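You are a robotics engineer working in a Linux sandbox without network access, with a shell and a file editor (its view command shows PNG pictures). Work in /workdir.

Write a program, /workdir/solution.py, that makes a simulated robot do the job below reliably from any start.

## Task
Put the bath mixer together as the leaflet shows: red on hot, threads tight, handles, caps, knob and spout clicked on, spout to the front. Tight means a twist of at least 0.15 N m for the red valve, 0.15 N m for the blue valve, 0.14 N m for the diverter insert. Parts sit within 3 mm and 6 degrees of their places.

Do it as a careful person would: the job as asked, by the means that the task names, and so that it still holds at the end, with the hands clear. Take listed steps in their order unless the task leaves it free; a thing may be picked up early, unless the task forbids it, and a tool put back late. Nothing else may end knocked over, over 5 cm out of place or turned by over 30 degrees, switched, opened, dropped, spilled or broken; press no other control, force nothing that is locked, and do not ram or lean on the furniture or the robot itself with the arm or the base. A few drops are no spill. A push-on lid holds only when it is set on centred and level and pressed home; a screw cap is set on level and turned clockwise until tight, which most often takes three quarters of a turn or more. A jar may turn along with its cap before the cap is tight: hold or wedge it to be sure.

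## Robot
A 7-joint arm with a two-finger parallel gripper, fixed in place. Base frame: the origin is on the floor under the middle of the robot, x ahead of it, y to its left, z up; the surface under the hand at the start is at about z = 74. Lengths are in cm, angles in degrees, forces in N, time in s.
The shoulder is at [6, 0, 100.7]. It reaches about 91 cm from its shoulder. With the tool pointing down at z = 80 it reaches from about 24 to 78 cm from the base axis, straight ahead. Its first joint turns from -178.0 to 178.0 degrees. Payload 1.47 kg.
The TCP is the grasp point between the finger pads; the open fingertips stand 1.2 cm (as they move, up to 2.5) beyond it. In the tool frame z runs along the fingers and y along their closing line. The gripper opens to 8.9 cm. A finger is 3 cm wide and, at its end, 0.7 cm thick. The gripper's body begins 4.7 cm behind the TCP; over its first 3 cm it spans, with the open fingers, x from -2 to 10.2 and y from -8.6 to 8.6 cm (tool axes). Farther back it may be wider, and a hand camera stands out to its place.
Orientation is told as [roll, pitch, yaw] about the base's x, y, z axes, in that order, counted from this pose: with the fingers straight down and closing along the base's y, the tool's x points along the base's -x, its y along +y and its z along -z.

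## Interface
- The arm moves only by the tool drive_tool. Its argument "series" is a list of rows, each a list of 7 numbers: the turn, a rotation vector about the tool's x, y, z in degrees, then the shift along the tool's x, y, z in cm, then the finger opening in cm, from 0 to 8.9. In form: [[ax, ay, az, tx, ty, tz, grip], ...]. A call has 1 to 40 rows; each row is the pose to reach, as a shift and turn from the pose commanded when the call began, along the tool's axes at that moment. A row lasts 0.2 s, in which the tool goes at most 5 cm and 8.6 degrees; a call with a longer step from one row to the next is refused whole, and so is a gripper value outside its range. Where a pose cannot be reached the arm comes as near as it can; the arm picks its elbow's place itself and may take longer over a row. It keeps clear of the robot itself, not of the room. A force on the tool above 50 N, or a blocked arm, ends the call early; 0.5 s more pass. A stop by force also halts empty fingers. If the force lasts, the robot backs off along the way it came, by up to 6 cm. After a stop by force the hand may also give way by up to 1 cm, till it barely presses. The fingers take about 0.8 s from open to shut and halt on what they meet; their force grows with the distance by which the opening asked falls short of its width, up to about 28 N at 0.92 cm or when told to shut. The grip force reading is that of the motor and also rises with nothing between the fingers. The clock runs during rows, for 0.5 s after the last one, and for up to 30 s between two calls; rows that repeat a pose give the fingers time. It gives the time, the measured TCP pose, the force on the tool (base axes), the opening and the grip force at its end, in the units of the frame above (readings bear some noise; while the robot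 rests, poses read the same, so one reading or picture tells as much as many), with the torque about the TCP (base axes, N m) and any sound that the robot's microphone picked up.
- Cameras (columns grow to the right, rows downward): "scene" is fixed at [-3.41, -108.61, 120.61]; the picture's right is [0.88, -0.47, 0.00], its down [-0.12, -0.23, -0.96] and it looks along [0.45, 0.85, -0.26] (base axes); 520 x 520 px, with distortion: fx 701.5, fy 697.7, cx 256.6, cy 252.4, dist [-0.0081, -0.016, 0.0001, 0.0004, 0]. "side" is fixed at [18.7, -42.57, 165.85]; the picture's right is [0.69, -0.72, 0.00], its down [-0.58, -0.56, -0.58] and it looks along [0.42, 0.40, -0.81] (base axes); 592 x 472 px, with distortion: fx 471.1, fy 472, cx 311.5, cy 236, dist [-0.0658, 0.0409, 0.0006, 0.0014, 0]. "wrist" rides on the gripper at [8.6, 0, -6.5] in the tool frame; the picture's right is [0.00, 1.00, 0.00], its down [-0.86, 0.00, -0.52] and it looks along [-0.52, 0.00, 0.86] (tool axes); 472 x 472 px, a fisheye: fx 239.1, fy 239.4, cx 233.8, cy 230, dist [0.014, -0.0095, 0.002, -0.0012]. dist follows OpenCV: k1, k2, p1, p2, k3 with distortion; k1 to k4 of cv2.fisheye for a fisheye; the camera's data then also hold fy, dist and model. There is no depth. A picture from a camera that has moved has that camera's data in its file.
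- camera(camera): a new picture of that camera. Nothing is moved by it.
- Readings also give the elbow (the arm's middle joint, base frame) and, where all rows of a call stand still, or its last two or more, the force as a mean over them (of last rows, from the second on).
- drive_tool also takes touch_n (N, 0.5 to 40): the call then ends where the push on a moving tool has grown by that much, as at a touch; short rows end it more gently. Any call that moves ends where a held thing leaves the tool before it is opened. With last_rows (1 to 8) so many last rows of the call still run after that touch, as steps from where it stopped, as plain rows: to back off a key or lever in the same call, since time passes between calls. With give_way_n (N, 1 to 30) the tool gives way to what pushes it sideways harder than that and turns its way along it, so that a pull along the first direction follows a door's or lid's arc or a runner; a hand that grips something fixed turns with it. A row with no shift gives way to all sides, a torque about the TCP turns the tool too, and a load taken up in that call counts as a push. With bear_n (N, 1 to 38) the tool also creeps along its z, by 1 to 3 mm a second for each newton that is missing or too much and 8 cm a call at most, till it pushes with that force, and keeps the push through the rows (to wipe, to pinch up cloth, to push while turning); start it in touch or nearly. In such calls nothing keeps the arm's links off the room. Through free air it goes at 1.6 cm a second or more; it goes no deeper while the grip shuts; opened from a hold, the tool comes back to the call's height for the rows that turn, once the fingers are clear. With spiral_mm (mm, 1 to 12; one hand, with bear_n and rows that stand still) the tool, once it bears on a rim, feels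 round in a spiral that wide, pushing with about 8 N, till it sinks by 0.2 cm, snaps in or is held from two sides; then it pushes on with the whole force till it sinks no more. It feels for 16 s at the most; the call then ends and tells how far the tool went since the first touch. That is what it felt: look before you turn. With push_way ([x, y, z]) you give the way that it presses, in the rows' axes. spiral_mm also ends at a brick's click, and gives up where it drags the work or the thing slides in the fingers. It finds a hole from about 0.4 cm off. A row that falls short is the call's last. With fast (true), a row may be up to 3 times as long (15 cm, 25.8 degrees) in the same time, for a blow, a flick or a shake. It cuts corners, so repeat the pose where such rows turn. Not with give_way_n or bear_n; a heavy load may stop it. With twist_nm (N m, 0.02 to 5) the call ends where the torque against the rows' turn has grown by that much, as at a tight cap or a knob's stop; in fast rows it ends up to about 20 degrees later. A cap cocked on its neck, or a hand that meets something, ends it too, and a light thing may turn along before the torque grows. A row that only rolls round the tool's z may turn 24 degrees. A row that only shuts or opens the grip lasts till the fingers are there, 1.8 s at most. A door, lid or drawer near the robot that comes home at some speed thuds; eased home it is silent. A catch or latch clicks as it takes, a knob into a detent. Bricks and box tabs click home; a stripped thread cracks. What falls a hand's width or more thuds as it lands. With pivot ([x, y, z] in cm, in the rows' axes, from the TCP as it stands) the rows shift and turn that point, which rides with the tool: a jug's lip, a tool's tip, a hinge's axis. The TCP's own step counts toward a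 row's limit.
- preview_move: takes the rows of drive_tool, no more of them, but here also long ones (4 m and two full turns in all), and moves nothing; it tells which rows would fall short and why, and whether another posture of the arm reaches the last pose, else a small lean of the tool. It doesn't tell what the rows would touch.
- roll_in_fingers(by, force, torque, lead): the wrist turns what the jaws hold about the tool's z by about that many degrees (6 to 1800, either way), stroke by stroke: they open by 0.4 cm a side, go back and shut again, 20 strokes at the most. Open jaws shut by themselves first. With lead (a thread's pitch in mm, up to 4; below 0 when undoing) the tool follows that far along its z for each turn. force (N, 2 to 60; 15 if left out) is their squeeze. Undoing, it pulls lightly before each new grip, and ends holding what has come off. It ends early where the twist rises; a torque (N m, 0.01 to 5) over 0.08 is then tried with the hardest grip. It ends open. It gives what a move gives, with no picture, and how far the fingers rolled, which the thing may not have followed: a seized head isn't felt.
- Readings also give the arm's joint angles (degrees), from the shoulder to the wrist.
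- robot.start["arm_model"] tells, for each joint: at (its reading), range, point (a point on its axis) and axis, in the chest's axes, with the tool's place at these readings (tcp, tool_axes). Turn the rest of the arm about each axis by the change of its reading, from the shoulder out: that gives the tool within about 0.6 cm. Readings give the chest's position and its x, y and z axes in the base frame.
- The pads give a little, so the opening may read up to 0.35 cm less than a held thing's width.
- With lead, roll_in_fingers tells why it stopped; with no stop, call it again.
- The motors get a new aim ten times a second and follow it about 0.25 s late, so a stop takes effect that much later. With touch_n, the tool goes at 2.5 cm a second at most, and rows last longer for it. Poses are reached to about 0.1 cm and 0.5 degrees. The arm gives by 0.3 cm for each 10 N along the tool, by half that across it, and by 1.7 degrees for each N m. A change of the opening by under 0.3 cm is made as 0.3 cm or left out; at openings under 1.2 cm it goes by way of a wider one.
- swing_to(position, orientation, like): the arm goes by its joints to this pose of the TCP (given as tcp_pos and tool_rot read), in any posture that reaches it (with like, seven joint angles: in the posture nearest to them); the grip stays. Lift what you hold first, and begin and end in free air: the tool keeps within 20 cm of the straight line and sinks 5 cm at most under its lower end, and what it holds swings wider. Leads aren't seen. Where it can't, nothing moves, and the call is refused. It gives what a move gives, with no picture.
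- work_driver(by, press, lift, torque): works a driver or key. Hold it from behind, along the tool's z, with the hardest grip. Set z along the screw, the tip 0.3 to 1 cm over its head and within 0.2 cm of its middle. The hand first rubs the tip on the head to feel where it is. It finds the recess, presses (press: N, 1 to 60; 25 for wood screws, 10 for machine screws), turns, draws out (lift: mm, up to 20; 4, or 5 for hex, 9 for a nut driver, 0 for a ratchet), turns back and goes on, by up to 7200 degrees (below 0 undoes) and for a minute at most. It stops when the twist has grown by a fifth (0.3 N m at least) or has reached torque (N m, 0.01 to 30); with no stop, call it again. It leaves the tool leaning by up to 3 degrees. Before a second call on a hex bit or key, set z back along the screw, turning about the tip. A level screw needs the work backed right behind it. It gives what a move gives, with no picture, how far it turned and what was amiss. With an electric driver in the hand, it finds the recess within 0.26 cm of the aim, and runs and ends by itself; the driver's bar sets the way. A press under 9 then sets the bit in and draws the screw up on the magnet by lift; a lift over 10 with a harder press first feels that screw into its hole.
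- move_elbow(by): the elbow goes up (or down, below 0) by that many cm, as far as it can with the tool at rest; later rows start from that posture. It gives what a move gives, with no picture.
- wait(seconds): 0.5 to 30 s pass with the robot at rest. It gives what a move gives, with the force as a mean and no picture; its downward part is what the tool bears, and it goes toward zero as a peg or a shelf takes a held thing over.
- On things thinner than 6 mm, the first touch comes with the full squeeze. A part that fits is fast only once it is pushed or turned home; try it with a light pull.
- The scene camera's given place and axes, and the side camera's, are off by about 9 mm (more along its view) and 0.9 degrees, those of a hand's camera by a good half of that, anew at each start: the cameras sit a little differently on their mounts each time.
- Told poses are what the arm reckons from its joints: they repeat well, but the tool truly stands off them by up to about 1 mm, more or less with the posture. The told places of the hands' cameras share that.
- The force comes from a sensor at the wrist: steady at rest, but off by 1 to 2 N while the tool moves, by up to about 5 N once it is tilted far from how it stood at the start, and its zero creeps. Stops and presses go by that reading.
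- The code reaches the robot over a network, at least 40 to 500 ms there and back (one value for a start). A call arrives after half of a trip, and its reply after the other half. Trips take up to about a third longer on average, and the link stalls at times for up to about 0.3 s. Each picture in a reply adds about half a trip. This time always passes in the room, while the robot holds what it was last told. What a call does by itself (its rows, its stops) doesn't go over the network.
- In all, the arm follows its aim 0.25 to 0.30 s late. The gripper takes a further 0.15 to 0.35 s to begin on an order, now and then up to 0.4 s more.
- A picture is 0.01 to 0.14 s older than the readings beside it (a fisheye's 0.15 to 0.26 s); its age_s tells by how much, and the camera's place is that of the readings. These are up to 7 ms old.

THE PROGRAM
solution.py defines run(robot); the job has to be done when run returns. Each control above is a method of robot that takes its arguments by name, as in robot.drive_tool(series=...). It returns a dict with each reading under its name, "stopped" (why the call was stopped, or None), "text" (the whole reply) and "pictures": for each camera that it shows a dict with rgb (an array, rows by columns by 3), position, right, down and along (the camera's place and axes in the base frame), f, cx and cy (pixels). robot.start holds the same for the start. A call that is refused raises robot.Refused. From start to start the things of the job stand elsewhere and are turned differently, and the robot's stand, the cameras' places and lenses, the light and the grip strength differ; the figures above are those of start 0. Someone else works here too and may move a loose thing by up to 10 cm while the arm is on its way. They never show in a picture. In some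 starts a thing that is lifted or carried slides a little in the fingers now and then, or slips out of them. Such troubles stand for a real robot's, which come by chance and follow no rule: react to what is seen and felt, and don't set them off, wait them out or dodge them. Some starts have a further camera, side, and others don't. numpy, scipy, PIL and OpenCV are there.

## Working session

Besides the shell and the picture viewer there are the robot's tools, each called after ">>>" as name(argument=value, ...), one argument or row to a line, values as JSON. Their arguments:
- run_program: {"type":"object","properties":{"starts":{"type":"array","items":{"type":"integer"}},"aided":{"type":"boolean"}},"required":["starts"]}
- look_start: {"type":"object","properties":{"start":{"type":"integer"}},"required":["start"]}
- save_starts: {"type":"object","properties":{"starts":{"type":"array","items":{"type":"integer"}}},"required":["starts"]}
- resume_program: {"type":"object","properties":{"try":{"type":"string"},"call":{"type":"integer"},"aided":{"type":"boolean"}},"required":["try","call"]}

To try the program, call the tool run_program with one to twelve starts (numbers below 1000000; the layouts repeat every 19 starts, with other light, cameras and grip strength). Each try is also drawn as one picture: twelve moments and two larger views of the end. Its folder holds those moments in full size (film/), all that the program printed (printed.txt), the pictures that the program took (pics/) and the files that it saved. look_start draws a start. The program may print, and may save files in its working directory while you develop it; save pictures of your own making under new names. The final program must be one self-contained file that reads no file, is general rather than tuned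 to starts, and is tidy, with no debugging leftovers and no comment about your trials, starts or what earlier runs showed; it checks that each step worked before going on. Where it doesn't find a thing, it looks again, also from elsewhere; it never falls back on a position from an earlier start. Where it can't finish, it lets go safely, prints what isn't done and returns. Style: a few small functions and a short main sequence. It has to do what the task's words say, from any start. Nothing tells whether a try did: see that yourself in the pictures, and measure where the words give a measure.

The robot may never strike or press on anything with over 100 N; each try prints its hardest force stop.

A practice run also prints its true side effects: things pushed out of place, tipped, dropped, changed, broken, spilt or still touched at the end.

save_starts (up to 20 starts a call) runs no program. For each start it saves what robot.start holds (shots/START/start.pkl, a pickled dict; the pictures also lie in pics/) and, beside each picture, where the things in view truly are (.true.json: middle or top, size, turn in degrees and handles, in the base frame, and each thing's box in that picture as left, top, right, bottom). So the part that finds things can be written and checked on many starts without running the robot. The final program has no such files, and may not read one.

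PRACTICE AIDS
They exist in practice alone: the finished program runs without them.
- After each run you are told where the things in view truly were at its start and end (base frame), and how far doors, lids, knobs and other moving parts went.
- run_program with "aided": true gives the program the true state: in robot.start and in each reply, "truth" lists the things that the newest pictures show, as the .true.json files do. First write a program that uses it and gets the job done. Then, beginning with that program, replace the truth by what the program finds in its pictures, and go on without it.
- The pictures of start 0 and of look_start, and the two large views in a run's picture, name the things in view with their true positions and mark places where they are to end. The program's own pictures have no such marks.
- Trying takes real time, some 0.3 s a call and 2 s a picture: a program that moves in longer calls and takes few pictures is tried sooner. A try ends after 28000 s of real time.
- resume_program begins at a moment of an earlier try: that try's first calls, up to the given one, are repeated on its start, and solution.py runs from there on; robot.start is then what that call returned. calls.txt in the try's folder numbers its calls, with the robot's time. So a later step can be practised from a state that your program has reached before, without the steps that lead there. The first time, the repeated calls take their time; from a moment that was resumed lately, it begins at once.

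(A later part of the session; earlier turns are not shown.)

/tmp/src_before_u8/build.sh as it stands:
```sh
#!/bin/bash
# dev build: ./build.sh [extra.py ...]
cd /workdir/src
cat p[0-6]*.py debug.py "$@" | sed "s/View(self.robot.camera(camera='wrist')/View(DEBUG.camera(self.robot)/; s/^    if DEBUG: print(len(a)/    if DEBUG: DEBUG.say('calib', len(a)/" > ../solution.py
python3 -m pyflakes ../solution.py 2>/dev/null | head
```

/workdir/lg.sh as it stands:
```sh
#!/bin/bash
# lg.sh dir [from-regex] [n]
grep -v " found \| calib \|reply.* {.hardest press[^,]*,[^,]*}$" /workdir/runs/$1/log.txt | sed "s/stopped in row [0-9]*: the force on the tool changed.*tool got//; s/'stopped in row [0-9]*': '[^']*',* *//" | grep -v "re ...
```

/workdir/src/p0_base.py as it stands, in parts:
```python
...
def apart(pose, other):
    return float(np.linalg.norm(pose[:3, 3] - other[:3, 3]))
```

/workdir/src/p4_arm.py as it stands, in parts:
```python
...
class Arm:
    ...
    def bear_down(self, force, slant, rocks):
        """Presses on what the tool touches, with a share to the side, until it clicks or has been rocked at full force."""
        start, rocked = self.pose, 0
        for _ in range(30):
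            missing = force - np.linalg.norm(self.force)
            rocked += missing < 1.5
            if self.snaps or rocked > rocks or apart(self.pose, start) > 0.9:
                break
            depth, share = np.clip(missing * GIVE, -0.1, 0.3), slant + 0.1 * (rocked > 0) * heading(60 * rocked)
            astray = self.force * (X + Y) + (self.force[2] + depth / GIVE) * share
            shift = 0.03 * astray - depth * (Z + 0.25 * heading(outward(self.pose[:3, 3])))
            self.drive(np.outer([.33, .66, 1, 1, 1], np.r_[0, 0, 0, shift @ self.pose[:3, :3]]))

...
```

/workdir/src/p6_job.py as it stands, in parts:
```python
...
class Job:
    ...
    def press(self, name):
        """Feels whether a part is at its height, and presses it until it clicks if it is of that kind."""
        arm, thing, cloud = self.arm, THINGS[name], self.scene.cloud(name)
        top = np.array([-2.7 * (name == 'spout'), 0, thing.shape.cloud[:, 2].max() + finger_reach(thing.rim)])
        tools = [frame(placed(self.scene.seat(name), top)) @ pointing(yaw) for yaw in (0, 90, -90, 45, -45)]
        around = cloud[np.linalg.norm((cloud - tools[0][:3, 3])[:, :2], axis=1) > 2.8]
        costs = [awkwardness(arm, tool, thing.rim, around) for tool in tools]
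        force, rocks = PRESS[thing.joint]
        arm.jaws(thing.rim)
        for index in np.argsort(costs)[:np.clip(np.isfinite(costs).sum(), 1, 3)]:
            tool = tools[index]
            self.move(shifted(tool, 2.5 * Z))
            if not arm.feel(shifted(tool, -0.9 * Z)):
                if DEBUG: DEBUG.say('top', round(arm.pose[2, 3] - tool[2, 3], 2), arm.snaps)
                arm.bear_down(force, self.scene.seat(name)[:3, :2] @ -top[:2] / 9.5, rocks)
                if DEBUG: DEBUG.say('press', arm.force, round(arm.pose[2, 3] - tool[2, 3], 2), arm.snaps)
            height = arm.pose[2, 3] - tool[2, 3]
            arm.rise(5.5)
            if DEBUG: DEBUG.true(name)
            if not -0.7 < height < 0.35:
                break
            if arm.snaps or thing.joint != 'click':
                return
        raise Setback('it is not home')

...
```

>>> run_program(
  starts=[78,79,81,82,83,86,87,96],
  aided=true,
)

```text
start 78: the program ran to its end; ended at 1243 s after 594 calls; force stops 0; side effects: none; picture: runs/037_start78/film.png
truly, at the start (base frame, cm): chrome shroud middle [43.3, 3.0, 75.1], turned -140.0 degrees; chrome shroud middle [74.2, -8.2, 75.1], turned 85.0 degrees; spout ring middle [40.8, -16.8, 74.5], turned 48.0 degrees; red valve middle [73.4, -17.0, 75.2], turned 158.0 degrees; blue valve middle [46.4, 17.7, 75.2], turned -63.0 degrees; red cross handle middle [48.3, -39.3, 75.3], turned -95.0 degrees; blue cross handle middle [60.2, -43.5, 75.3], turned -29.0 degrees; red index cap middle [52.8, -8.1, 74.8], turned 14.0 degrees; blue index cap middle [52.1, -14.1, 74.8], turned -98.0 degrees; diverter insert middle [61.2, 31.7, 75.2], turned -178.0 degrees; diverter knob middle [60.3, 15.3,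 75.2], turned -35.0 degrees; swan spout middle [47.2, -28.4, 80.5], turned -113.0 degrees; valve holder middle [59.0, 9.0, 75.2], turned -90.0 degrees; spout holder middle [47.3, -28.5, 76.9], turned -113.0 degrees
truly, at the end (base frame, cm): chrome shroud middle [62.0, -18.5, 83.9], turned -151.0 degrees; chrome shroud middle [62.0, -3.5, 83.9], turned 71.0 degrees; spout ring middle [62.1, -11.0, 82.3], turned 0.0 degrees; red valve middle [62.0, -3.5, 83.9], turned -172.0 degrees; blue valve middle [62.0, -18.5, 83.9], turned 169.0 degrees; red cross handle middle [62.0, -3.5, 86.5], turned -90.0 degrees; blue cross handle middle [62.0, -18.5, 86.5], turned -90.0 degrees; red index cap middle [62.0, -3.5, 88.2], turned 100.0 degrees; blue index cap middle [62.0, -18.5, 88.1], turned -173.0 degrees; diverter insert middle [66.6, -11.0, 83.6], turned -177.0 degrees; diverter knob middle [66.6, -11.0, 85.6], turned -125.0 degrees; swan spout middle [58.0, -10.9, 86.5], turned -90.0 degrees; valve holder middle [59.0, 9.0, 75.2], turned -90.0 degrees; spout holder middle [47.3, -28.4, 76.9], turned -113.0 degrees; leaflet middle [92.8, -10.1, 87.3], turned -78.0 degrees
red valve: it is not where it was seen
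blue handle: it slipped out of the fingers
The mixer is put together.

start 79: the program ran to its end; ended at 1250 s after 621 calls; force stops 0; side effects: none; picture: runs/037_start79/film.png
truly, at the start (base frame, cm): chrome shroud middle [40.3, 34.6, 75.1], turned -114.0 degrees; chrome shroud middle [42.9, 0.9, 75.1], turned 144.0 degrees; spout ring middle [76.0, -11.8, 74.5], turned -92.0 degrees; red valve middle [56.2, 8.8, 75.2], turned -136.0 degrees; blue valve middle [39.8, 12.6, 75.2], turned -166.0 degrees; red cross handle middle [49.4, -25.8, 75.3], turned -74.0 degrees; blue cross handle middle [69.1, -29.5, 75.3], turned -69.0 degrees; red index cap middle [57.2, -5.1, 74.8], turned -70.0 degrees; blue index cap middle [58.4, -15.5, 74.8], turned 84.0 degrees; diverter insert middle [76.0, 16.5, 75.2], turned -115.0 degrees; diverter knob middle [63.8, 29.0, 75.2], turned -79.0 degrees; swan spout middle [69.1, -20.1, 80.5], turned -92.0 degrees
truly, at the end (base frame, cm): chrome shroud middle [67.0, -8.4, 83.9], turned -129.0 degrees; chrome shroud middle [67.0, 6.6, 83.9], turned 138.0 degrees; spout ring middle [67.0, -0.9, 82.3], turned 30.0 degrees; red valve middle [67.0, 6.5, 83.9], turned 177.0 degrees; blue valve middle [67.0, -8.5, 83.9], turned 179.0 degrees; red cross handle middle [67.0, 6.5, 86.5], turned 0.0 degrees; blue cross handle middle [67.0, -8.5, 86.5], turned 1.0 degrees; red index cap middle [67.0, 6.5, 88.1], turned 19.0 degrees; blue index cap middle [67.0, -8.4, 88.2], turned 84.0 degrees; diverter insert middle [71.6, -1.0, 83.6], turned 170.0 degrees; diverter knob middle [71.6, -1.0, 85.6], turned -80.0 degrees; swan spout middle [63.0, -1.0, 86.5], turned -90.0 degrees; leaflet middle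 [89.8, 5.3, 87.3], turned -91.0 degrees; spout holder middle [69.3, -20.1, 76.9], turned -92.0 degrees; valve holder middle [65.7, 21.1, 75.2], turned -87.0 degrees
red shroud: it is not where it was seen
red handle: it slipped out of the fingers
The mixer is put together.

start 81: the program ran to its end; ended at 1065 s after 458 calls; force stops 0; side effects: none; picture: runs/037_start81/film.png
truly, at the start (base frame, cm): chrome shroud middle [39.6, 4.6, 75.1], turned -176.0 degrees; chrome shroud middle [66.4, 45.2, 75.1], turned -179.0 degrees; spout ring middle [72.2, 7.4, 74.5], turned -160.0 degrees; red valve middle [37.7, 19.3, 75.2], turned 14.0 degrees; blue valve middle [59.1, 26.6, 75.2], turned 65.0 degrees; red cross handle middle [52.2, -27.4, 75.3], turned -53.0 degrees; blue cross handle middle [69.7, -31.4, 75.3], turned -34.0 degrees; red index cap middle [47.1, -1.6, 74.8], turned 89.0 degrees; blue index cap middle [39.5, -11.2, 74.8], turned 79.0 degrees; diverter insert middle [47.7, 7.9, 75.2], turned 147.0 degrees; diverter knob middle [60.4, 34.8, 75.2], turned 20.0 degrees; swan spout middle [65.8, -21.2, 80.5], turned -89.0 degrees; valve holder middle [59.0, 19.0, 75.2], turned -90.0 degrees
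truly, at the end (base frame, cm): chrome shroud middle [62.0, 6.6, 83.9], turned -176.0 degrees; chrome shroud middle [62.0, -8.5, 83.9], turned 166.0 degrees; spout ring middle [62.1, -1.0, 82.3], turned -120.0 degrees; red valve middle [62.0, 6.5, 83.9], turned -178.0 degrees; blue valve middle [62.0, -8.5, 83.9], turned -148.0 degrees; red cross handle middle [62.0, 6.5, 86.5], turned 0.0 degrees; blue cross handle middle [62.0, -8.5, 86.5], turned -90.0 degrees; red index cap middle [62.0, 6.5, 88.1], turned 88.0 degrees; blue index cap middle [62.0, -8.5, 88.1], turned 79.0 degrees; diverter insert middle [66.6, -1.0, 83.6], turned -179.0 degrees; diverter knob middle [66.6, -1.0, 85.6], turned 14.0 degrees; swan spout middle [58.0, -1.0, 86.5], turned -90.0 degrees; valve holder middle [59.0, 19.0, 75.2], turned -90.0 degrees; spout holder middle [65.9, -21.2, 76.9], turned -89.0 degrees; leaflet middle [91.4, 7.8, 87.3], turned -96.0 degrees
The mixer is put together.

start 82: the program ran to its end; ended at 1018 s after 454 calls; force stops 0; side effects: none; picture: runs/037_start82/film.png
truly, at the start (base frame, cm): chrome shroud middle [74.8, 29.8, 75.1], turned 32.0 degrees; chrome shroud middle [45.9, 8.0, 75.1], turned 158.0 degrees; spout ring middle [43.0, -20.3, 74.5], turned -158.0 degrees; red valve middle [48.4, 17.8, 75.2], turned 177.0 degrees; blue valve middle [48.2, 27.1, 75.2], turned -28.0 degrees; red cross handle middle [52.7, -40.6, 75.3], turned -100.0 degrees; blue cross handle middle [69.5, -43.8, 75.3], turned -51.0 degrees; red index cap middle [46.6, -9.0, 74.8], turned 11.0 degrees; blue index cap middle [54.8, -23.9, 74.8], turned 56.0 degrees; diverter insert middle [57.0, 34.2, 75.2], turned -17.0 degrees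; diverter knob middle [59.1, 26.1, 75.2], turned -91.0 degrees; swan spout middle [58.0, -31.5, 80.5], turned -91.0 degrees; spout holder middle [58.2, -31.5, 76.9], turned -91.0 degrees
truly, at the end (base frame, cm): chrome shroud middle [61.9, -18.5, 83.9], turned 17.0 degrees; chrome shroud middle [61.9, -3.5, 83.9], turned 158.0 degrees; spout ring middle [61.9, -11.0, 82.3], turned 155.0 degrees; red valve middle [62.0, -3.5, 83.9], turned -166.0 degrees; blue valve middle [62.0, -18.5, 83.9], turned 141.0 degrees; red cross handle middle [62.0, -3.5, 86.5], turned -90.0 degrees; blue cross handle middle [62.0, -18.5, 86.5], turned -90.0 degrees; red index cap middle [62.0, -3.5, 88.1], turned 11.0 degrees; blue index cap middle [62.0, -18.5, 88.1], turned -34.0 degrees; diverter insert middle [66.6, -11.0, 83.6], turned 180.0 degrees; diverter knob middle [66.6, -11.0, 85.6], turned -105.0 degrees; swan spout middle [58.0, -11.1, 86.5], turned -89.0 degrees; valve holder middle [59.0, 9.0, 75.2], turned -90.0 degrees; spout holder middle [58.2, -31.4, 76.9], turned -90.0 degrees; leaflet middle [91.1, -11.0, 87.3], turned -80.0 degrees
The mixer is put together.

start 83: the program ran to its end; ended at 1094 s after 561 calls; force stops 0; side effects: none; picture: runs/037_start83/film.png
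truly, at the start (base frame, cm): chrome shroud middle [52.8, -2.0, 75.1], turned 177.0 degrees; chrome shroud middle [64.9, 22.7, 75.1], turned -52.0 degrees; spout ring middle [80.3, 5.1, 74.5], turned 26.0 degrees; red valve middle [45.2, -0.6, 75.2], turned -178.0 degrees; blue valve middle [58.2, 25.8, 75.2], turned 136.0 degrees; red cross handle middle [44.4, -29.4, 75.3], turned -49.0 degrees; blue cross handle middle [79.6, -33.6, 75.3], turned -38.0 degrees; red index cap middle [57.8, -9.5, 74.8], turned 124.0 degrees; blue index cap middle [58.3, -14.6, 74.8], turned 124.0 degrees; diverter insert middle [50.4, -11.3, 75.2], turned -30.0 degrees; diverter knob middle [60.1, 36.5, 75.2], turned -131.0 degrees; swan spout middle [65.7, -26.0, 80.5], turned -83.0 degrees
truly, at the end (base frame, cm): chrome shroud middle [67.0, 1.5, 83.9], turned 177.0 degrees; chrome shroud middle [67.0, -13.5, 83.9], turned -66.0 degrees; spout ring middle [67.0, -6.0, 82.3], turned -150.0 degrees; red valve middle [67.0, 1.5, 83.9], turned 58.0 degrees; blue valve middle [67.0, -13.5, 83.9], turned 151.0 degrees; red cross handle middle [67.0, 1.5, 86.5], turned 0.0 degrees; blue cross handle middle [67.0, -13.5, 86.5], turned -90.0 degrees; red index cap middle [67.0, 1.5, 88.3], turned -147.0 degrees; blue index cap middle [67.0, -13.5, 88.2], turned 153.0 degrees; diverter insert middle [71.6, -6.0, 83.6], turned -88.0 degrees; diverter knob middle [71.6, -6.0, 85.6], turned -128.0 degrees; swan spout middle [63.0, -6.0, 86.5], turned -89.0 degrees; spout holder middle [65.8, -25.9, 76.9], turned -83.0 degrees; valve holder middle [64.0, 14.0, 75.2], turned -90.0 degrees; leaflet middle [95.6, -0.4, 87.3], turned -91.0 degrees
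red valve: it slipped out of the fingers
blue handle: it slipped out of the fingers
The mixer is put together.

start 86: the program ran to its end; ended at 1051 s after 508 calls; force stops 0; side effects: none; picture: runs/037_start86/film.png
truly, at the start (base frame, cm): chrome shroud middle [44.0, 10.3, 75.1], turned 152.0 degrees; chrome shroud middle [68.3, 27.9, 75.1], turned -8.0 degrees; spout ring middle [44.4, 16.9, 74.5], turned -96.0 degrees; red valve middle [53.2, -6.9, 75.2], turned 154.0 degrees; blue valve middle [51.4, 32.2, 75.2], turned 171.0 degrees; red cross handle middle [41.2, -28.0, 75.3], turned -77.0 degrees; blue cross handle middle [64.4, -35.6, 75.3], turned 148.0 degrees; red index cap middle [50.3, 2.7, 74.8], turned -57.0 degrees; blue index cap middle [47.1, -10.8, 74.8], turned -90.0 degrees; diverter insert middle [59.0, 39.1, 75.2], turned -108.0 degrees; diverter knob middle [59.0, 48.4, 75.2], turned -138.0 degrees; swan spout middle [57.9, -18.6, 80.5], turned -96.0 degrees; valve holder middle [59.0, 19.0, 75.2], turned -90.0 degrees
truly, at the end (base frame, cm): chrome shroud middle [62.0, 6.5, 83.9], turned 152.0 degrees; chrome shroud middle [62.0, -8.5, 83.9], turned -24.0 degrees; spout ring middle [61.9, -1.0, 82.3], turned -51.0 degrees; red valve middle [62.0, 6.5, 83.9], turned 143.0 degrees; blue valve middle [62.0, -8.5, 83.9], turned 164.0 degrees; red cross handle middle [62.0, 6.5, 86.5], turned 0.0 degrees; blue cross handle middle [62.0, -8.5, 86.5], turned 90.0 degrees; red index cap middle [62.0, 6.5, 88.1], turned -104.0 degrees; blue index cap middle [62.0, -8.5, 88.1], turned -104.0 degrees; diverter insert middle [66.6, -1.0, 83.6], turned 157.0 degrees; diverter knob middle [66.6, -1.0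, 85.6], turned -138.0 degrees; swan spout middle [58.0, -1.0, 86.5], turned -90.0 degrees; leaflet middle [84.3, -5.2, 87.3], turned -75.0 degrees; spout holder middle [58.0, -18.6, 76.9], turned -96.0 degrees; valve holder middle [59.0, 19.0, 75.2], turned -90.0 degrees
The mixer is put together.

start 87: the program ran to its end; ended at 985 s after 452 calls; force stops 0; side effects: none; picture: runs/037_start87/film.png
truly, at the start (base frame, cm): chrome shroud middle [74.3, 28.2, 75.1], turned -17.0 degrees; chrome shroud middle [74.7, 0.0, 75.1], turned 57.0 degrees; spout ring middle [47.4, 1.6, 74.5], turned 67.0 degrees; red valve middle [73.5, 17.7, 75.2], turned 168.0 degrees; blue valve middle [64.9, 37.2, 75.2], turned 152.0 degrees; red cross handle middle [42.0, -30.7, 75.3], turned -73.0 degrees; blue cross handle middle [64.5, -30.6, 75.3], turned -53.0 degrees; red index cap middle [50.1, -5.4, 74.8], turned -110.0 degrees; blue index cap middle [49.9, -11.5, 74.8], turned -86.0 degrees; diverter insert middle [54.2, 28.0, 75.2], turned -154.0 degrees; diverter knob middle [66.9, 28.2, 75.2], turned 5.0 degrees; swan spout middle [50.0, -18.6, 80.5], turned -89.0 degrees; valve holder middle [59.0, 19.0, 75.2], turned -90.0 degrees
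truly, at the end (base frame, cm): chrome shroud middle [61.9, -8.5, 83.9], turned -63.0 degrees; chrome shroud middle [62.0, 6.6, 83.9], turned 57.0 degrees; spout ring middle [61.9, -1.0, 82.3], turned 112.0 degrees; red valve middle [62.0, 6.5, 83.9], turned 90.0 degrees; blue valve middle [62.0, -8.5, 83.9], turned 144.0 degrees; red cross handle middle [62.0, 6.5, 86.5], turned 90.0 degrees; blue cross handle middle [62.0, -8.5, 86.5], turned -90.0 degrees; red index cap middle [62.0, 6.5, 88.1], turned -156.0 degrees; blue index cap middle [62.0, -8.5, 88.1], turned -175.0 degrees; diverter insert middle [66.6, -1.0, 83.6], turned -179.0 degrees; diverter knob middle [66.6, -1.0, 85.6], turned 6.0 degrees; swan spout middle [58.0, -0.9, 86.5], turned -91.0 degrees; spout holder middle [50.1, -18.6, 76.9], turned -89.0 degrees; valve holder middle [59.0, 19.0, 75.2], turned -90.0 degrees; leaflet middle [91.6, 8.6, 87.3], turned -82.0 degrees
The mixer is put together.

start 96: the program ran to its end; ended at 1188 s after 533 calls; force stops 0; side effects: none; picture: runs/037_start96/film.png
truly, at the start (base frame, cm): chrome shroud middle [45.1, 18.3, 75.1], turned -48.0 degrees; chrome shroud middle [62.7, 31.8, 75.1], turned 178.0 degrees; spout ring middle [76.8, 17.7, 74.5], turned -141.0 degrees; red valve middle [77.7, 5.0, 75.2], turned -90.0 degrees; blue valve middle [77.3, -8.0, 75.2], turned 168.0 degrees; red cross handle middle [42.2, -36.6, 75.3], turned -82.0 degrees; blue cross handle middle [55.2, -42.7, 75.3], turned -84.0 degrees; red index cap middle [45.0, -13.6, 74.8], turned 173.0 degrees; blue index cap middle [51.4, -26.3, 74.8], turned -102.0 degrees; diverter insert middle [64.7, 5.4, 75.2], turned -19.0 degrees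; diverter knob middle [51.4, -5.9, 75.2], turned -9.0 degrees; swan spout middle [64.6, -30.4, 80.5], turned -83.0 degrees; spout holder middle [64.8, -30.4, 76.9], turned -83.0 degrees; valve holder middle [53.1, 5.9, 75.2], turned -68.0 degrees
truly, at the end (base frame, cm): chrome shroud middle [61.9, -18.5, 83.9], turned -63.0 degrees; chrome shroud middle [62.0, -3.5, 83.9], turned 176.0 degrees; spout ring middle [62.0, -11.0, 82.3], turned 64.0 degrees; red valve middle [62.0, -3.5, 83.9], turned -165.0 degrees; blue valve middle [62.0, -18.5, 83.9], turned -151.0 degrees; red cross handle middle [62.0, -3.5, 86.5], turned -90.0 degrees; blue cross handle middle [62.0, -18.5, 86.5], turned -90.0 degrees; red index cap middle [62.0, -3.5, 88.1], turned 172.0 degrees; blue index cap middle [62.0, -18.5, 88.1], turned -102.0 degrees; diverter insert middle [66.6, -11.0, 83.6], turned 57.0 degrees; diverter knob middle [66.6, -11.0, 85.6], turned -70.0 degrees; swan spout middle [58.0, -11.0, 86.5], turned -90.0 degrees; valve holder middle [53.1, 5.9, 75.2], turned -68.0 degrees; spout holder middle [64.7, -30.3, 76.9], turned -83.0 degrees; leaflet middle [94.0, -4.1, 87.3], turned -94.0 degrees
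red valve: it is not where it was seen
The mixer is put together.
```

```bash
cd /workdir; for s in 83 78 79; do ./lg.sh 037_start$s "===== red cap" 26 | grep -v "spot\|gripped\|above" | cut -c1-150; echo; done; grep -h -A3 "===== .* cap" /dev/null; for d in runs/03[147]_*; do grep -h " press \| top " $d/log.txt | awk '{printf "%s ", $0; if ($2=="press") printf "\n"}' | awk '{print $3,$(NF-2),$(NF-1),$NF}' | tr -d ']' | tr '\n' '|'; echo; done
```

```text
399/878 ===== red cap
399/878 plan 1.38 [57.7 -9.57 77.15] yaw 270 lean 0 roll 0 open 3.9 -> [66.97 1.44 90.6 ] yaw -0 lean 0 roll 0
416/900 touched v85 o 2.24 e [-0.01 0.06 0.05] tilt 1 yaw -147.0 from goal [ 0.03 -0. 0. ]
421/907 reply [66.99, 1.4, 91.47] [-0.5, 0.7, 1.1] 0.0 {'heard': 'snap'}
422/908 top 0.1 1
422/908 press [-0.7 0.8 0.5] 0.1 1
424/910 true [([67.0, 1.5, 88.3], -147.0, 0)]
424/910 ===== blue cap
424/910 plan 1.84 [ 57.76 -14.43 77.15] yaw -30 lean 0 roll 0 open 3.9 -> [ 66.37 -13.56 90.6 ] yaw -0 lean 0 roll 0
441/931 touched v90 o 2.28 e [-0.01 0.1 -0.04] tilt 0 yaw 153.0 from goal [ 0.04 -0.04 -0.01]
442/932 reply [66.33, -13.6, 90.62] [-0.4, 0.6, 0.2] 3.32 {'heard': 'snap'}
447/939 top 0.11 1
447/939 press [-0.5 0.8 1. ] 0.11 1
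449/941 true [([67.0, -13.5, 88.2], 153.0, 0)]
449/941 ===== ring
449/941 plan 3.18 [80.46 4.78 76.91] yaw 135 lean -15 roll 0 open 5.5 -> [66.74 -5.83 84.71] yaw -45 lean -15 roll 0

436/1015 ===== red cap
436/1015 plan 1.45 [52.91 -8.24 77.15] yaw 270 lean 0 roll 0 open 3.9 -> [62.16 -3.6 90.6 ] yaw -0 lean 0 roll 0
454/1041 touched v95 o 2.25 e [-0.09 0.09 0.04] tilt 1 yaw 104.0 from goal [0.04 0.01 0.21]
459/1049 reply [62.17, -3.61, 91.56] [1.4, 0.1, 0.6] 0.0 {'heard': 'snap'}
460/1050 top 0.19 1
460/1050 press [0.3 0.2 0.4] 0.19 1
462/1052 true [([62.0, -3.5, 88.2], 100.0, 0)]
462/1052 ===== blue cap
462/1052 plan 1.36 [ 52.22 -14.17 77.15] yaw 60 lean 0 roll 0 open 3.9 -> [ 62.09 -18.6 90.6 ] yaw -0 lean 0 roll 0
479/1075 touched v100 o 2.25 e [-0.1 0.13 -0.03] tilt 0 yaw -173.0 from goal [ 0.01 -0.02 -0.02]
485/1084 top 0.17 0
488/1090 reply [62.05, -18.64, 91.41] [0.1, 0.0, 9.9] 0.0 {'heard': 'snap'}
488/1090 press [0.1 0. 9.9] 0.04 1
490/1091 true [([62.0, -18.5, 88.1], -173.0, 0)]
490/1091 ===== ring
490/1091 plan 1.26 [ 40.33 -16.85 76.65] yaw 0 lean 0 roll 0 open 5.5 -> [ 61.7 -10.68 84.45] yaw -45 lean 0 roll 0

469/1040 ===== red cap
469/1040 plan 1.38 [57.17 -5.01 77.15] yaw 270 lean 0 roll 0 open 3.9 -> [67.01 6.58 90.6 ] yaw -0 lean 0 roll 0
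484/1062 reply [66.99, 6.52, 90.53] [0.9, 0.3, -4.9] 2.28 {'heard': 'snap'}
486/1063 touched v103 o 2.28 e [ 0.03 -0.02 -0.07] tilt 0 yaw 19.0 from goal [-0.04 -0.05 -0.08]
492/1072 top 0.02 1
492/1072 press [-0.5 0.2 0.7] 0.02 1
494/1074 true [([67.0, 6.5, 88.1], 19.0, 0)]
494/1074 ===== blue cap
494/1074 plan 1.21 [ 58.38 -15.46 77.15] yaw 0 lean 0 roll 0 open 3.9 -> [67.01 -8.42 90.6 ] yaw -0 lean 0 roll 0
511/1096 touched v108 o 2.28 e [-0.09 0.03 -0.06] tilt 0 yaw 84.0 from goal [ 0.08 -0.01 0.01]
512/1097 reply [67.06, -8.42, 90.61] [0.0, 0.0, 0.1] 3.32 {'heard': 'snap'}
517/1105 top 0.14 1
517/1105 press [-0.2 0.4 0.9] 0.14 1
519/1106 true [([67.0, -8.4, 88.2], 84.0, 0)]
519/1106 ===== ring
519/1106 plan 4.48 [ 76.87 -11.49 76.78] yaw 195 lean -7 roll 0 open 5.5 -> [66.42 -0.34 84.58] yaw -45 lean -7 roll 0

0.02 0.9 0.02 0|0.01  0.01 0|-0.04 0.7 -0.04 0|0.02 4.6 0.01 0|0.02 5.3 0.01 0|0.14 28.9 0.01 1|0.14  0.03 1|-0.0 0.6 -0.0 1|0.12 10.1 0.01 1|-0.02 5.4 -0.04 0|0.14 13.6 0.01 1|
0.03 1.1 0.03 0|0.04  0.04 0|-0.01 1.1 -0.01 0|0.05 4.9 0.06 0|0.05 5.3 0.05 0|0.19 19.4 0.07 1|0.17 28.6 0.06 1|0.15 11.7 0.01 1|0.15 1.1 0.15 1|0.0 4.9 -0.01 0|0.19 27.7 0.03 1|-0.4 19.3 -0.45 1|
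0.03 0.6 0.03 0|0.01 0.4 0.01 0|-0.02  -0.02 0|0.03 5.7 0.02 0|0.03 5.6 0.01 0|0.17 25.9 0.03 1|0.15 25.2 0.03 1|0.13 0.3 0.13 1|0.02 0.4 0.02 1|0.0  -0.03 0|0.16 18.2 0.03 1|-0.4  -0.52 1|
-0.01 0.8 -0.01 0|-0.02 0.3 -0.02 0|-0.07 0.4 -0.07 0|0.0 6.7 -0.01 0|-0.01  -0.02 0|0.14 26.3 0.01 1|0.12 29.3 0.01 1|0.1 0.5 0.1 1|0.1 0.5 0.1 1|-0.05 6.3 -0.05 0|0.13  0.01 1|-0.44 27.6 -0.5 1|
0.0  0.0 0|0.0  0.0 0|-0.06 1.1 -0.06 0|0.0 7.7 0.0 0|0.02 4.8 0.02 0|0.13 22.4 0.02 1|0.14 18.3 0.01 1|0.1 11.1 -0.03 1|0.12 10.7 -0.0 1|-0.02  -0.03 0|0.13 17.3 0.01 1|-0.42 23.2 -0.5 1|
0.07 0.1 0.07 0|0.07 0.8 0.07 0|0.03 0.2 0.03 0|0.07 5.6 0.06 0|
-0.08 0.9 -0.08 0|-0.07  -0.07 0|
-0.02 0.1 -0.02 0|[60.5, 0.4 0.0 0|[61.99, 0.4 -0.03 0|[66.52, 5.2 0.0 0|[61.95,  0.0 0|[61.94, 26.3 0.02 1|[61.41, 28.3 0.01 1|[61.37, 10.5 -0.01 1|[61.71, 0.6 -0.02 1|[61.96, 5.7 -0.04 0|[61.99, 17.7 0.01 1|[66.24, 15.6 -0.04 1|[59.25, far': '71 N'}|
0.03 0.4 0.03 0|0.03 0.9 0.03 0|-0.02  -0.02 0|0.01 5.1 0.01 0|0.05 4.8 0.05 0|0.17 22.1 0.04 1|0.16 19.1 0.04 1|0.02 1.1 0.02 1|0.14 10.7 -0.0 1|-0.03 6.4 -0.02 0|0.17 25.4 0.05 1|0.05 28.9 -0.02 1|
0.02 0.7 0.02 0|0.03 0.2 0.03 0|-0.03 -0.1 -0.03 0|0.04 4.9 0.05 0|0.02 4.8 0.03 0|0.17 23.4 0.04 1|0.16 29.5 0.02 1|0.01 0.9 0.01 1|0.02  0.02 1|-0.01 4.5 -0.01 0|0.17 13.3 0.04 1|0.06  -0.02 1|
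-0.03 0.8 -0.03 0|-0.03 0.6 -0.03 0|-0.07 0.4 -0.07 0|0.0 6.9 -0.01 0|-0.01 4.8 -0.02 0|0.11 24.5 0.01 1|0.11 25.6 -0.02 1|0.08 10.9 -0.06 1|-0.04 0.8 -0.04 1|-0.06 7.1 -0.06 0|0.11  -0.01 1|-0.02 24.6 -0.08 1|
0.02 0.8 0.02 0|0.02 1.1 0.02 0|-0.03 1.1 -0.03 0|0.02 4.8 0.02 0|0.03 4.9 0.02 0|0.15  0.01 1|0.15 14.9 0.03 1|-0.01 0.9 -0.01 1|-0.0 1.3 -0.0 1|-0.03 4.7 -0.03 0|0.15 21.7 0.03 1|0.05 28.3 -0.04 1|
0.04 1.1 0.04 0|0.04 0.6 0.04 0|0.01 0.3 0.01 0|0.05 5.1 0.03 0|0.06 5.3 0.02 0|0.2  0.05 1|0.17 17.9 0.04 1|0.14 9.9 0.02 1|0.14 9.6 0.01 1|0.0 6.3 0.0 0|0.17  0.03 1|0.04 17.8 0.0 1|
0.05 1.4 0.05 0|0.09  0.09 0|0.01 0.6 0.01 0|0.07 6.9 0.04 0|0.09 5.3 0.08 0|0.21 29.4 0.07 1|0.19 17.4 0.1 1|0.19 0.4 0.19 1|0.17 9.9 0.04 1|0.04 5.7 0.01 0|0.2 19.8 0.09 1|0.09 27.2 -0.02 1|
0.05 0.8 0.05 0|0.03  0.03 0|0.0 0.4 0.0 0|0.04 5.5 0.03 0|0.05 4.5 0.04 0|0.18 20.7 0.06 1|0.18 24.1 0.05 1|0.02 0.7 0.02 1|0.14 0.9 0.14 1|0.01 4.9 0.01 0|0.18 12.3 0.05 1|0.05 13.5 -0.02 1|
-0.01 0.9 -0.01 0|0.0 0.8 0.0 0|-0.06 0.6 -0.06 0|-0.01 5.5 -0.02 0|0.0 4.5 0.0 0|0.15 28.8 0.03 1|0.14 21.3 0.01 1|0.09 10.3 -0.01 1|-0.03 0.3 -0.03 1|-0.04 5.7 -0.05 0|0.14 16.5 0.02 1|0.0 18.7 -0.05 1|
0.02 0.8 0.02 0|0.01 0.8 0.01 0|-0.04 0.1 -0.04 0|0.02 4.6 0.02 0|0.02 9.7 0.01 0|0.13 18.7 0.03 1|0.16 24.2 0.04 1|-0.0 0.6 -0.0 1|0.09 10.9 -0.03 1|-0.03 4.8 -0.06 0|0.14 19.7 0.01 1|0.03 25.6 -0.07 1|
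0.01 0.5 0.01 0|0.0 0.6 0.0 0|-0.04 0.8 -0.04 0|0.01 5.1 0.01 0|0.02 5.1 0.01 0|0.14 27.1 0.03 1|0.14 23.2 0.0 1|0.1 0.5 0.1 1|0.11  0.11 1|-0.01 4.9 -0.01 0|0.14 24.8 0.01 1|0.03 28.7 -0.04 1|
0.01  0.01 0|0.01 0.5 0.01 0|-0.03 0.1 -0.03 0|0.0 5.1 -0.01 0|0.02 5.4 0.01 0|0.14 21.1 0.0 1|0.16 27.6 0.03 1|0.13 9.9 -0.01 1|-0.01 -0.6 -0.01 1|-0.03 5.7 -0.04 0|0.15 19.9 0.03 1|0.03  -0.03 1|
-0.01 -0.1 -0.01 0|0.01 0.4 0.01 0|-0.05 -0.1 -0.05 0|-0.01 5.4 -0.02 0|0.0 5.5 -0.01 0|0.12 17.7 0.01 1|0.14 28.4 0.0 1|0.09 10.2 -0.04 1|0.1 9.7 -0.03 1|-0.01 6.5 -0.03 0|0.13 12.9 0.02 1|0.01 23.4 -0.05 1|
0.04 0.8 0.04 0|0.07 0.4 0.07 0|0.0 0.4 0.0 0|0.05 5.7 0.05 0|0.09 6.4 0.07 0|0.17 22.1 0.08 1|0.2 25.1 0.07 1|0.03 0.5 0.03 1|0.04 0.2 0.04 1|0.03 7.1 0.02 0|0.2 19.5 0.07 1|0.05 20.9 -0.02 1|
```

```bash
cd /workdir/src; python3 - <<'E'
def sub(f,a,b):
    s=open(f).read(); assert s.count(a)==1,(f,a,s.count(a)); open(f,'w').write(s.replace(a,b))
sub('p4_arm.py','''        """Presses on what the tool touches, with a share to the side, until it clicks or has been rocked at full force."""
        start, rocked = self.pose, 0
        for _ in range(30):
            missing = force - np.linalg.norm(self.force)
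            rocked += missing < 1.5
            if self.snaps or rocked > rocks or apart(self.pose, start) > 0.9:
''','''        """Presses on what the tool touches, a share aside, until it has clicked home or been rocked at full force."""
        start, rocked = self.pose, 0
        for _ in range(30):
            if self.snaps:
                force, rocks = min(force, 16), 0
            missing = force - np.linalg.norm(self.force)
            rocked += missing < 1.5
            if rocked > rocks or apart(self.pose, start) > 0.9:
''')
sub('p6_job.py','if not -0.7 < height < 0.35:','if not -0.4 < height < 0.3:')
E
./build.sh; cd ..; for s in 78 79 83; do ./lg.sh 037_start$s | grep -B3 -A12 "slipped" | grep -v "option\|guess" | cut -c1-150; echo; done
```

```text
349/872 spot v70 0.71 moved [-0.01 0.06 0. ] e [-0.07 0.1 0. ] tilt 0 yaw -29.0
352/876 spot v71 0.68 moved [ 0.03 -0.02 0. ] e [-0.1 0.12 0. ] tilt 0 yaw -29.0
354/879 gripped v72 o 4.71 e [-0.06 0.09 0. ] tilt 0 yaw -29.0 
356/882 !!!! Setback('it slipped out of the fingers')
363/896 NEW PLACE blue cross handle [68.4, -39.8, 75.3] tilt 0
401/957 ===== blue handle
401/957 plan 1.55 [ 68.31 -39.89 76.9 ] yaw -46 lean 7 roll 0 open 6.3 -> [ 61.98 -18.49 88.22] yaw -45 lean 7 roll 0
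404/965 spot v86 0.68 moved [ 0.02 -0.02 0. ] e [-0.04 0.22 0. ] tilt 0 yaw -90.0
407/969 spot v87 0.68 moved [-0.06 0.05 0. ] e [0.02 0.17 0. ] tilt 0 yaw -90.0
409/972 gripped v88 o 4.71 e [-0.03 0.24 -0. ] tilt 0 yaw -90.0 
413/977 above v89 o 4.71 e [-0.14 0.19 0.05] tilt 0 yaw -90.0 
417/982 touched v90 o 4.71 e [-0.13 0.26 -0.04] tilt 0 yaw -90.0 from goal [ 0.05 -0.06 0.02]

297/774 spot v62 0.73 moved [-0.06 0.06 0. ] e [-0. -0.12 0. ] tilt 0 yaw -74.0
300/777 spot v63 0.72 moved [-0.02 -0.08 0. ] e [ 0.02 -0.04 0. ] tilt 0 yaw -74.0
302/780 gripped v64 o 4.72 e [ 0.09 -0.04 0. ] tilt 0 yaw -75.0 
303/781 !!!! Setback('it slipped out of the fingers')
310/794 NEW PLACE red cross handle [48.8, -25.3, 75.7] tilt 52
348/854 ===== red handle
361/873 plan 3.28 [ 49.17 -25.47 76.74] yaw -29 lean -6 roll -0 open 6.3 -> [ 42.01 -26.22 76.27] yaw -30 lean 45 roll 0
364/882 spot v82 0.78 moved [-0.09 0.01 0. ] e [ 0.07 -0.03 0.01] tilt 52 yaw -88.0
367/885 spot v83 0.72 moved [-0.03 -0.02 0. ] e [ 0.1 -0.01 0.01] tilt 52 yaw -88.0

57/100 spot v16 0.72 moved [-0.05 -0.01 0. ] e [0.08 0.08 0. ] tilt 90 yaw -178.0
60/104 spot v17 0.69 moved [-0.03 0.01 0. ] e [0.11 0.07 0. ] tilt 90 yaw -178.0
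62/105 gripped v18 o 2.75 e [0.1 0.02 0. ] tilt 90 yaw -110.0 
63/107 !!!! Setback('it slipped out of the fingers')
69/117 NEW PLACE red valve [42.1, -5.3, 75.2] tilt 90
106/165 ===== red valve
106/165 plan 7.09 [42.43 -5.34 76.99] yaw 4 lean -15 roll 0 open 4.2 -> [65.18 1.44 85.11] yaw -0 lean 75 roll 0
109/173 spot v32 0.7 moved [0.06 0.02 0. ] e [0.02 0.05 0. ] tilt 90 yaw 94.0
112/177 spot v33 0.68 moved [-0.11 -0.03 0. ] e [0.12 0.1 0. ] tilt 90 yaw 94.0
114/178 gripped v34 o 2.75 e [0.01 0.05 0. ] tilt 90 yaw 94.0 
120/187 above v35 o 2.72 e [-0.11 0.06 0.05] tilt 2 yaw 55.0 
--
316/750 spot v62 0.69 moved [-0.02 -0.01 0. ] e [0.12 0.15 0. ] tilt 0 yaw -38.0
319/754 spot v63 0.74 moved [-0.01 0.03 0. ] e [0.14 0.11 0. ] tilt 0 yaw -38.0
321/756 gripped v64 o 4.73 e [ 0.13 0.08 -0. ] tilt 0 yaw -38.0 
322/758 !!!! Setback('it slipped out of the fingers')
329/771 NEW PLACE blue cross handle [81.7, -32.3, 75.3] tilt 0
361/822 ===== blue handle
361/822 plan 4.56 [ 80.99 -32.2 77.05] yaw -22 lean 30 roll 0 open 6.3 -> [ 66.5 -13.09 88.37] yaw -45 lean 30 roll 0
364/828 spot v76 0.74 moved [ 0.06 -0.03 0. ] e [0.03 0.17 0. ] tilt 0 yaw -66.0
367/831 spot v77 0.78 moved [-0.08 0.02 0. ] e [0.11 0.15 0. ] tilt 0 yaw -66.0
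369/833 gripped v78 o 4.73 e [-0.07 0.06 0. ] tilt 0 yaw -67.0 
374/839 above v79 o 4.73 e [-0. 0.12 0.04] tilt 0 yaw -90.0 
377/842 touched v80 o 4.73 e [-0.03 0.16 -0.05] tilt 0 yaw -90.0 from goal [0.07 0. 0.03]
```

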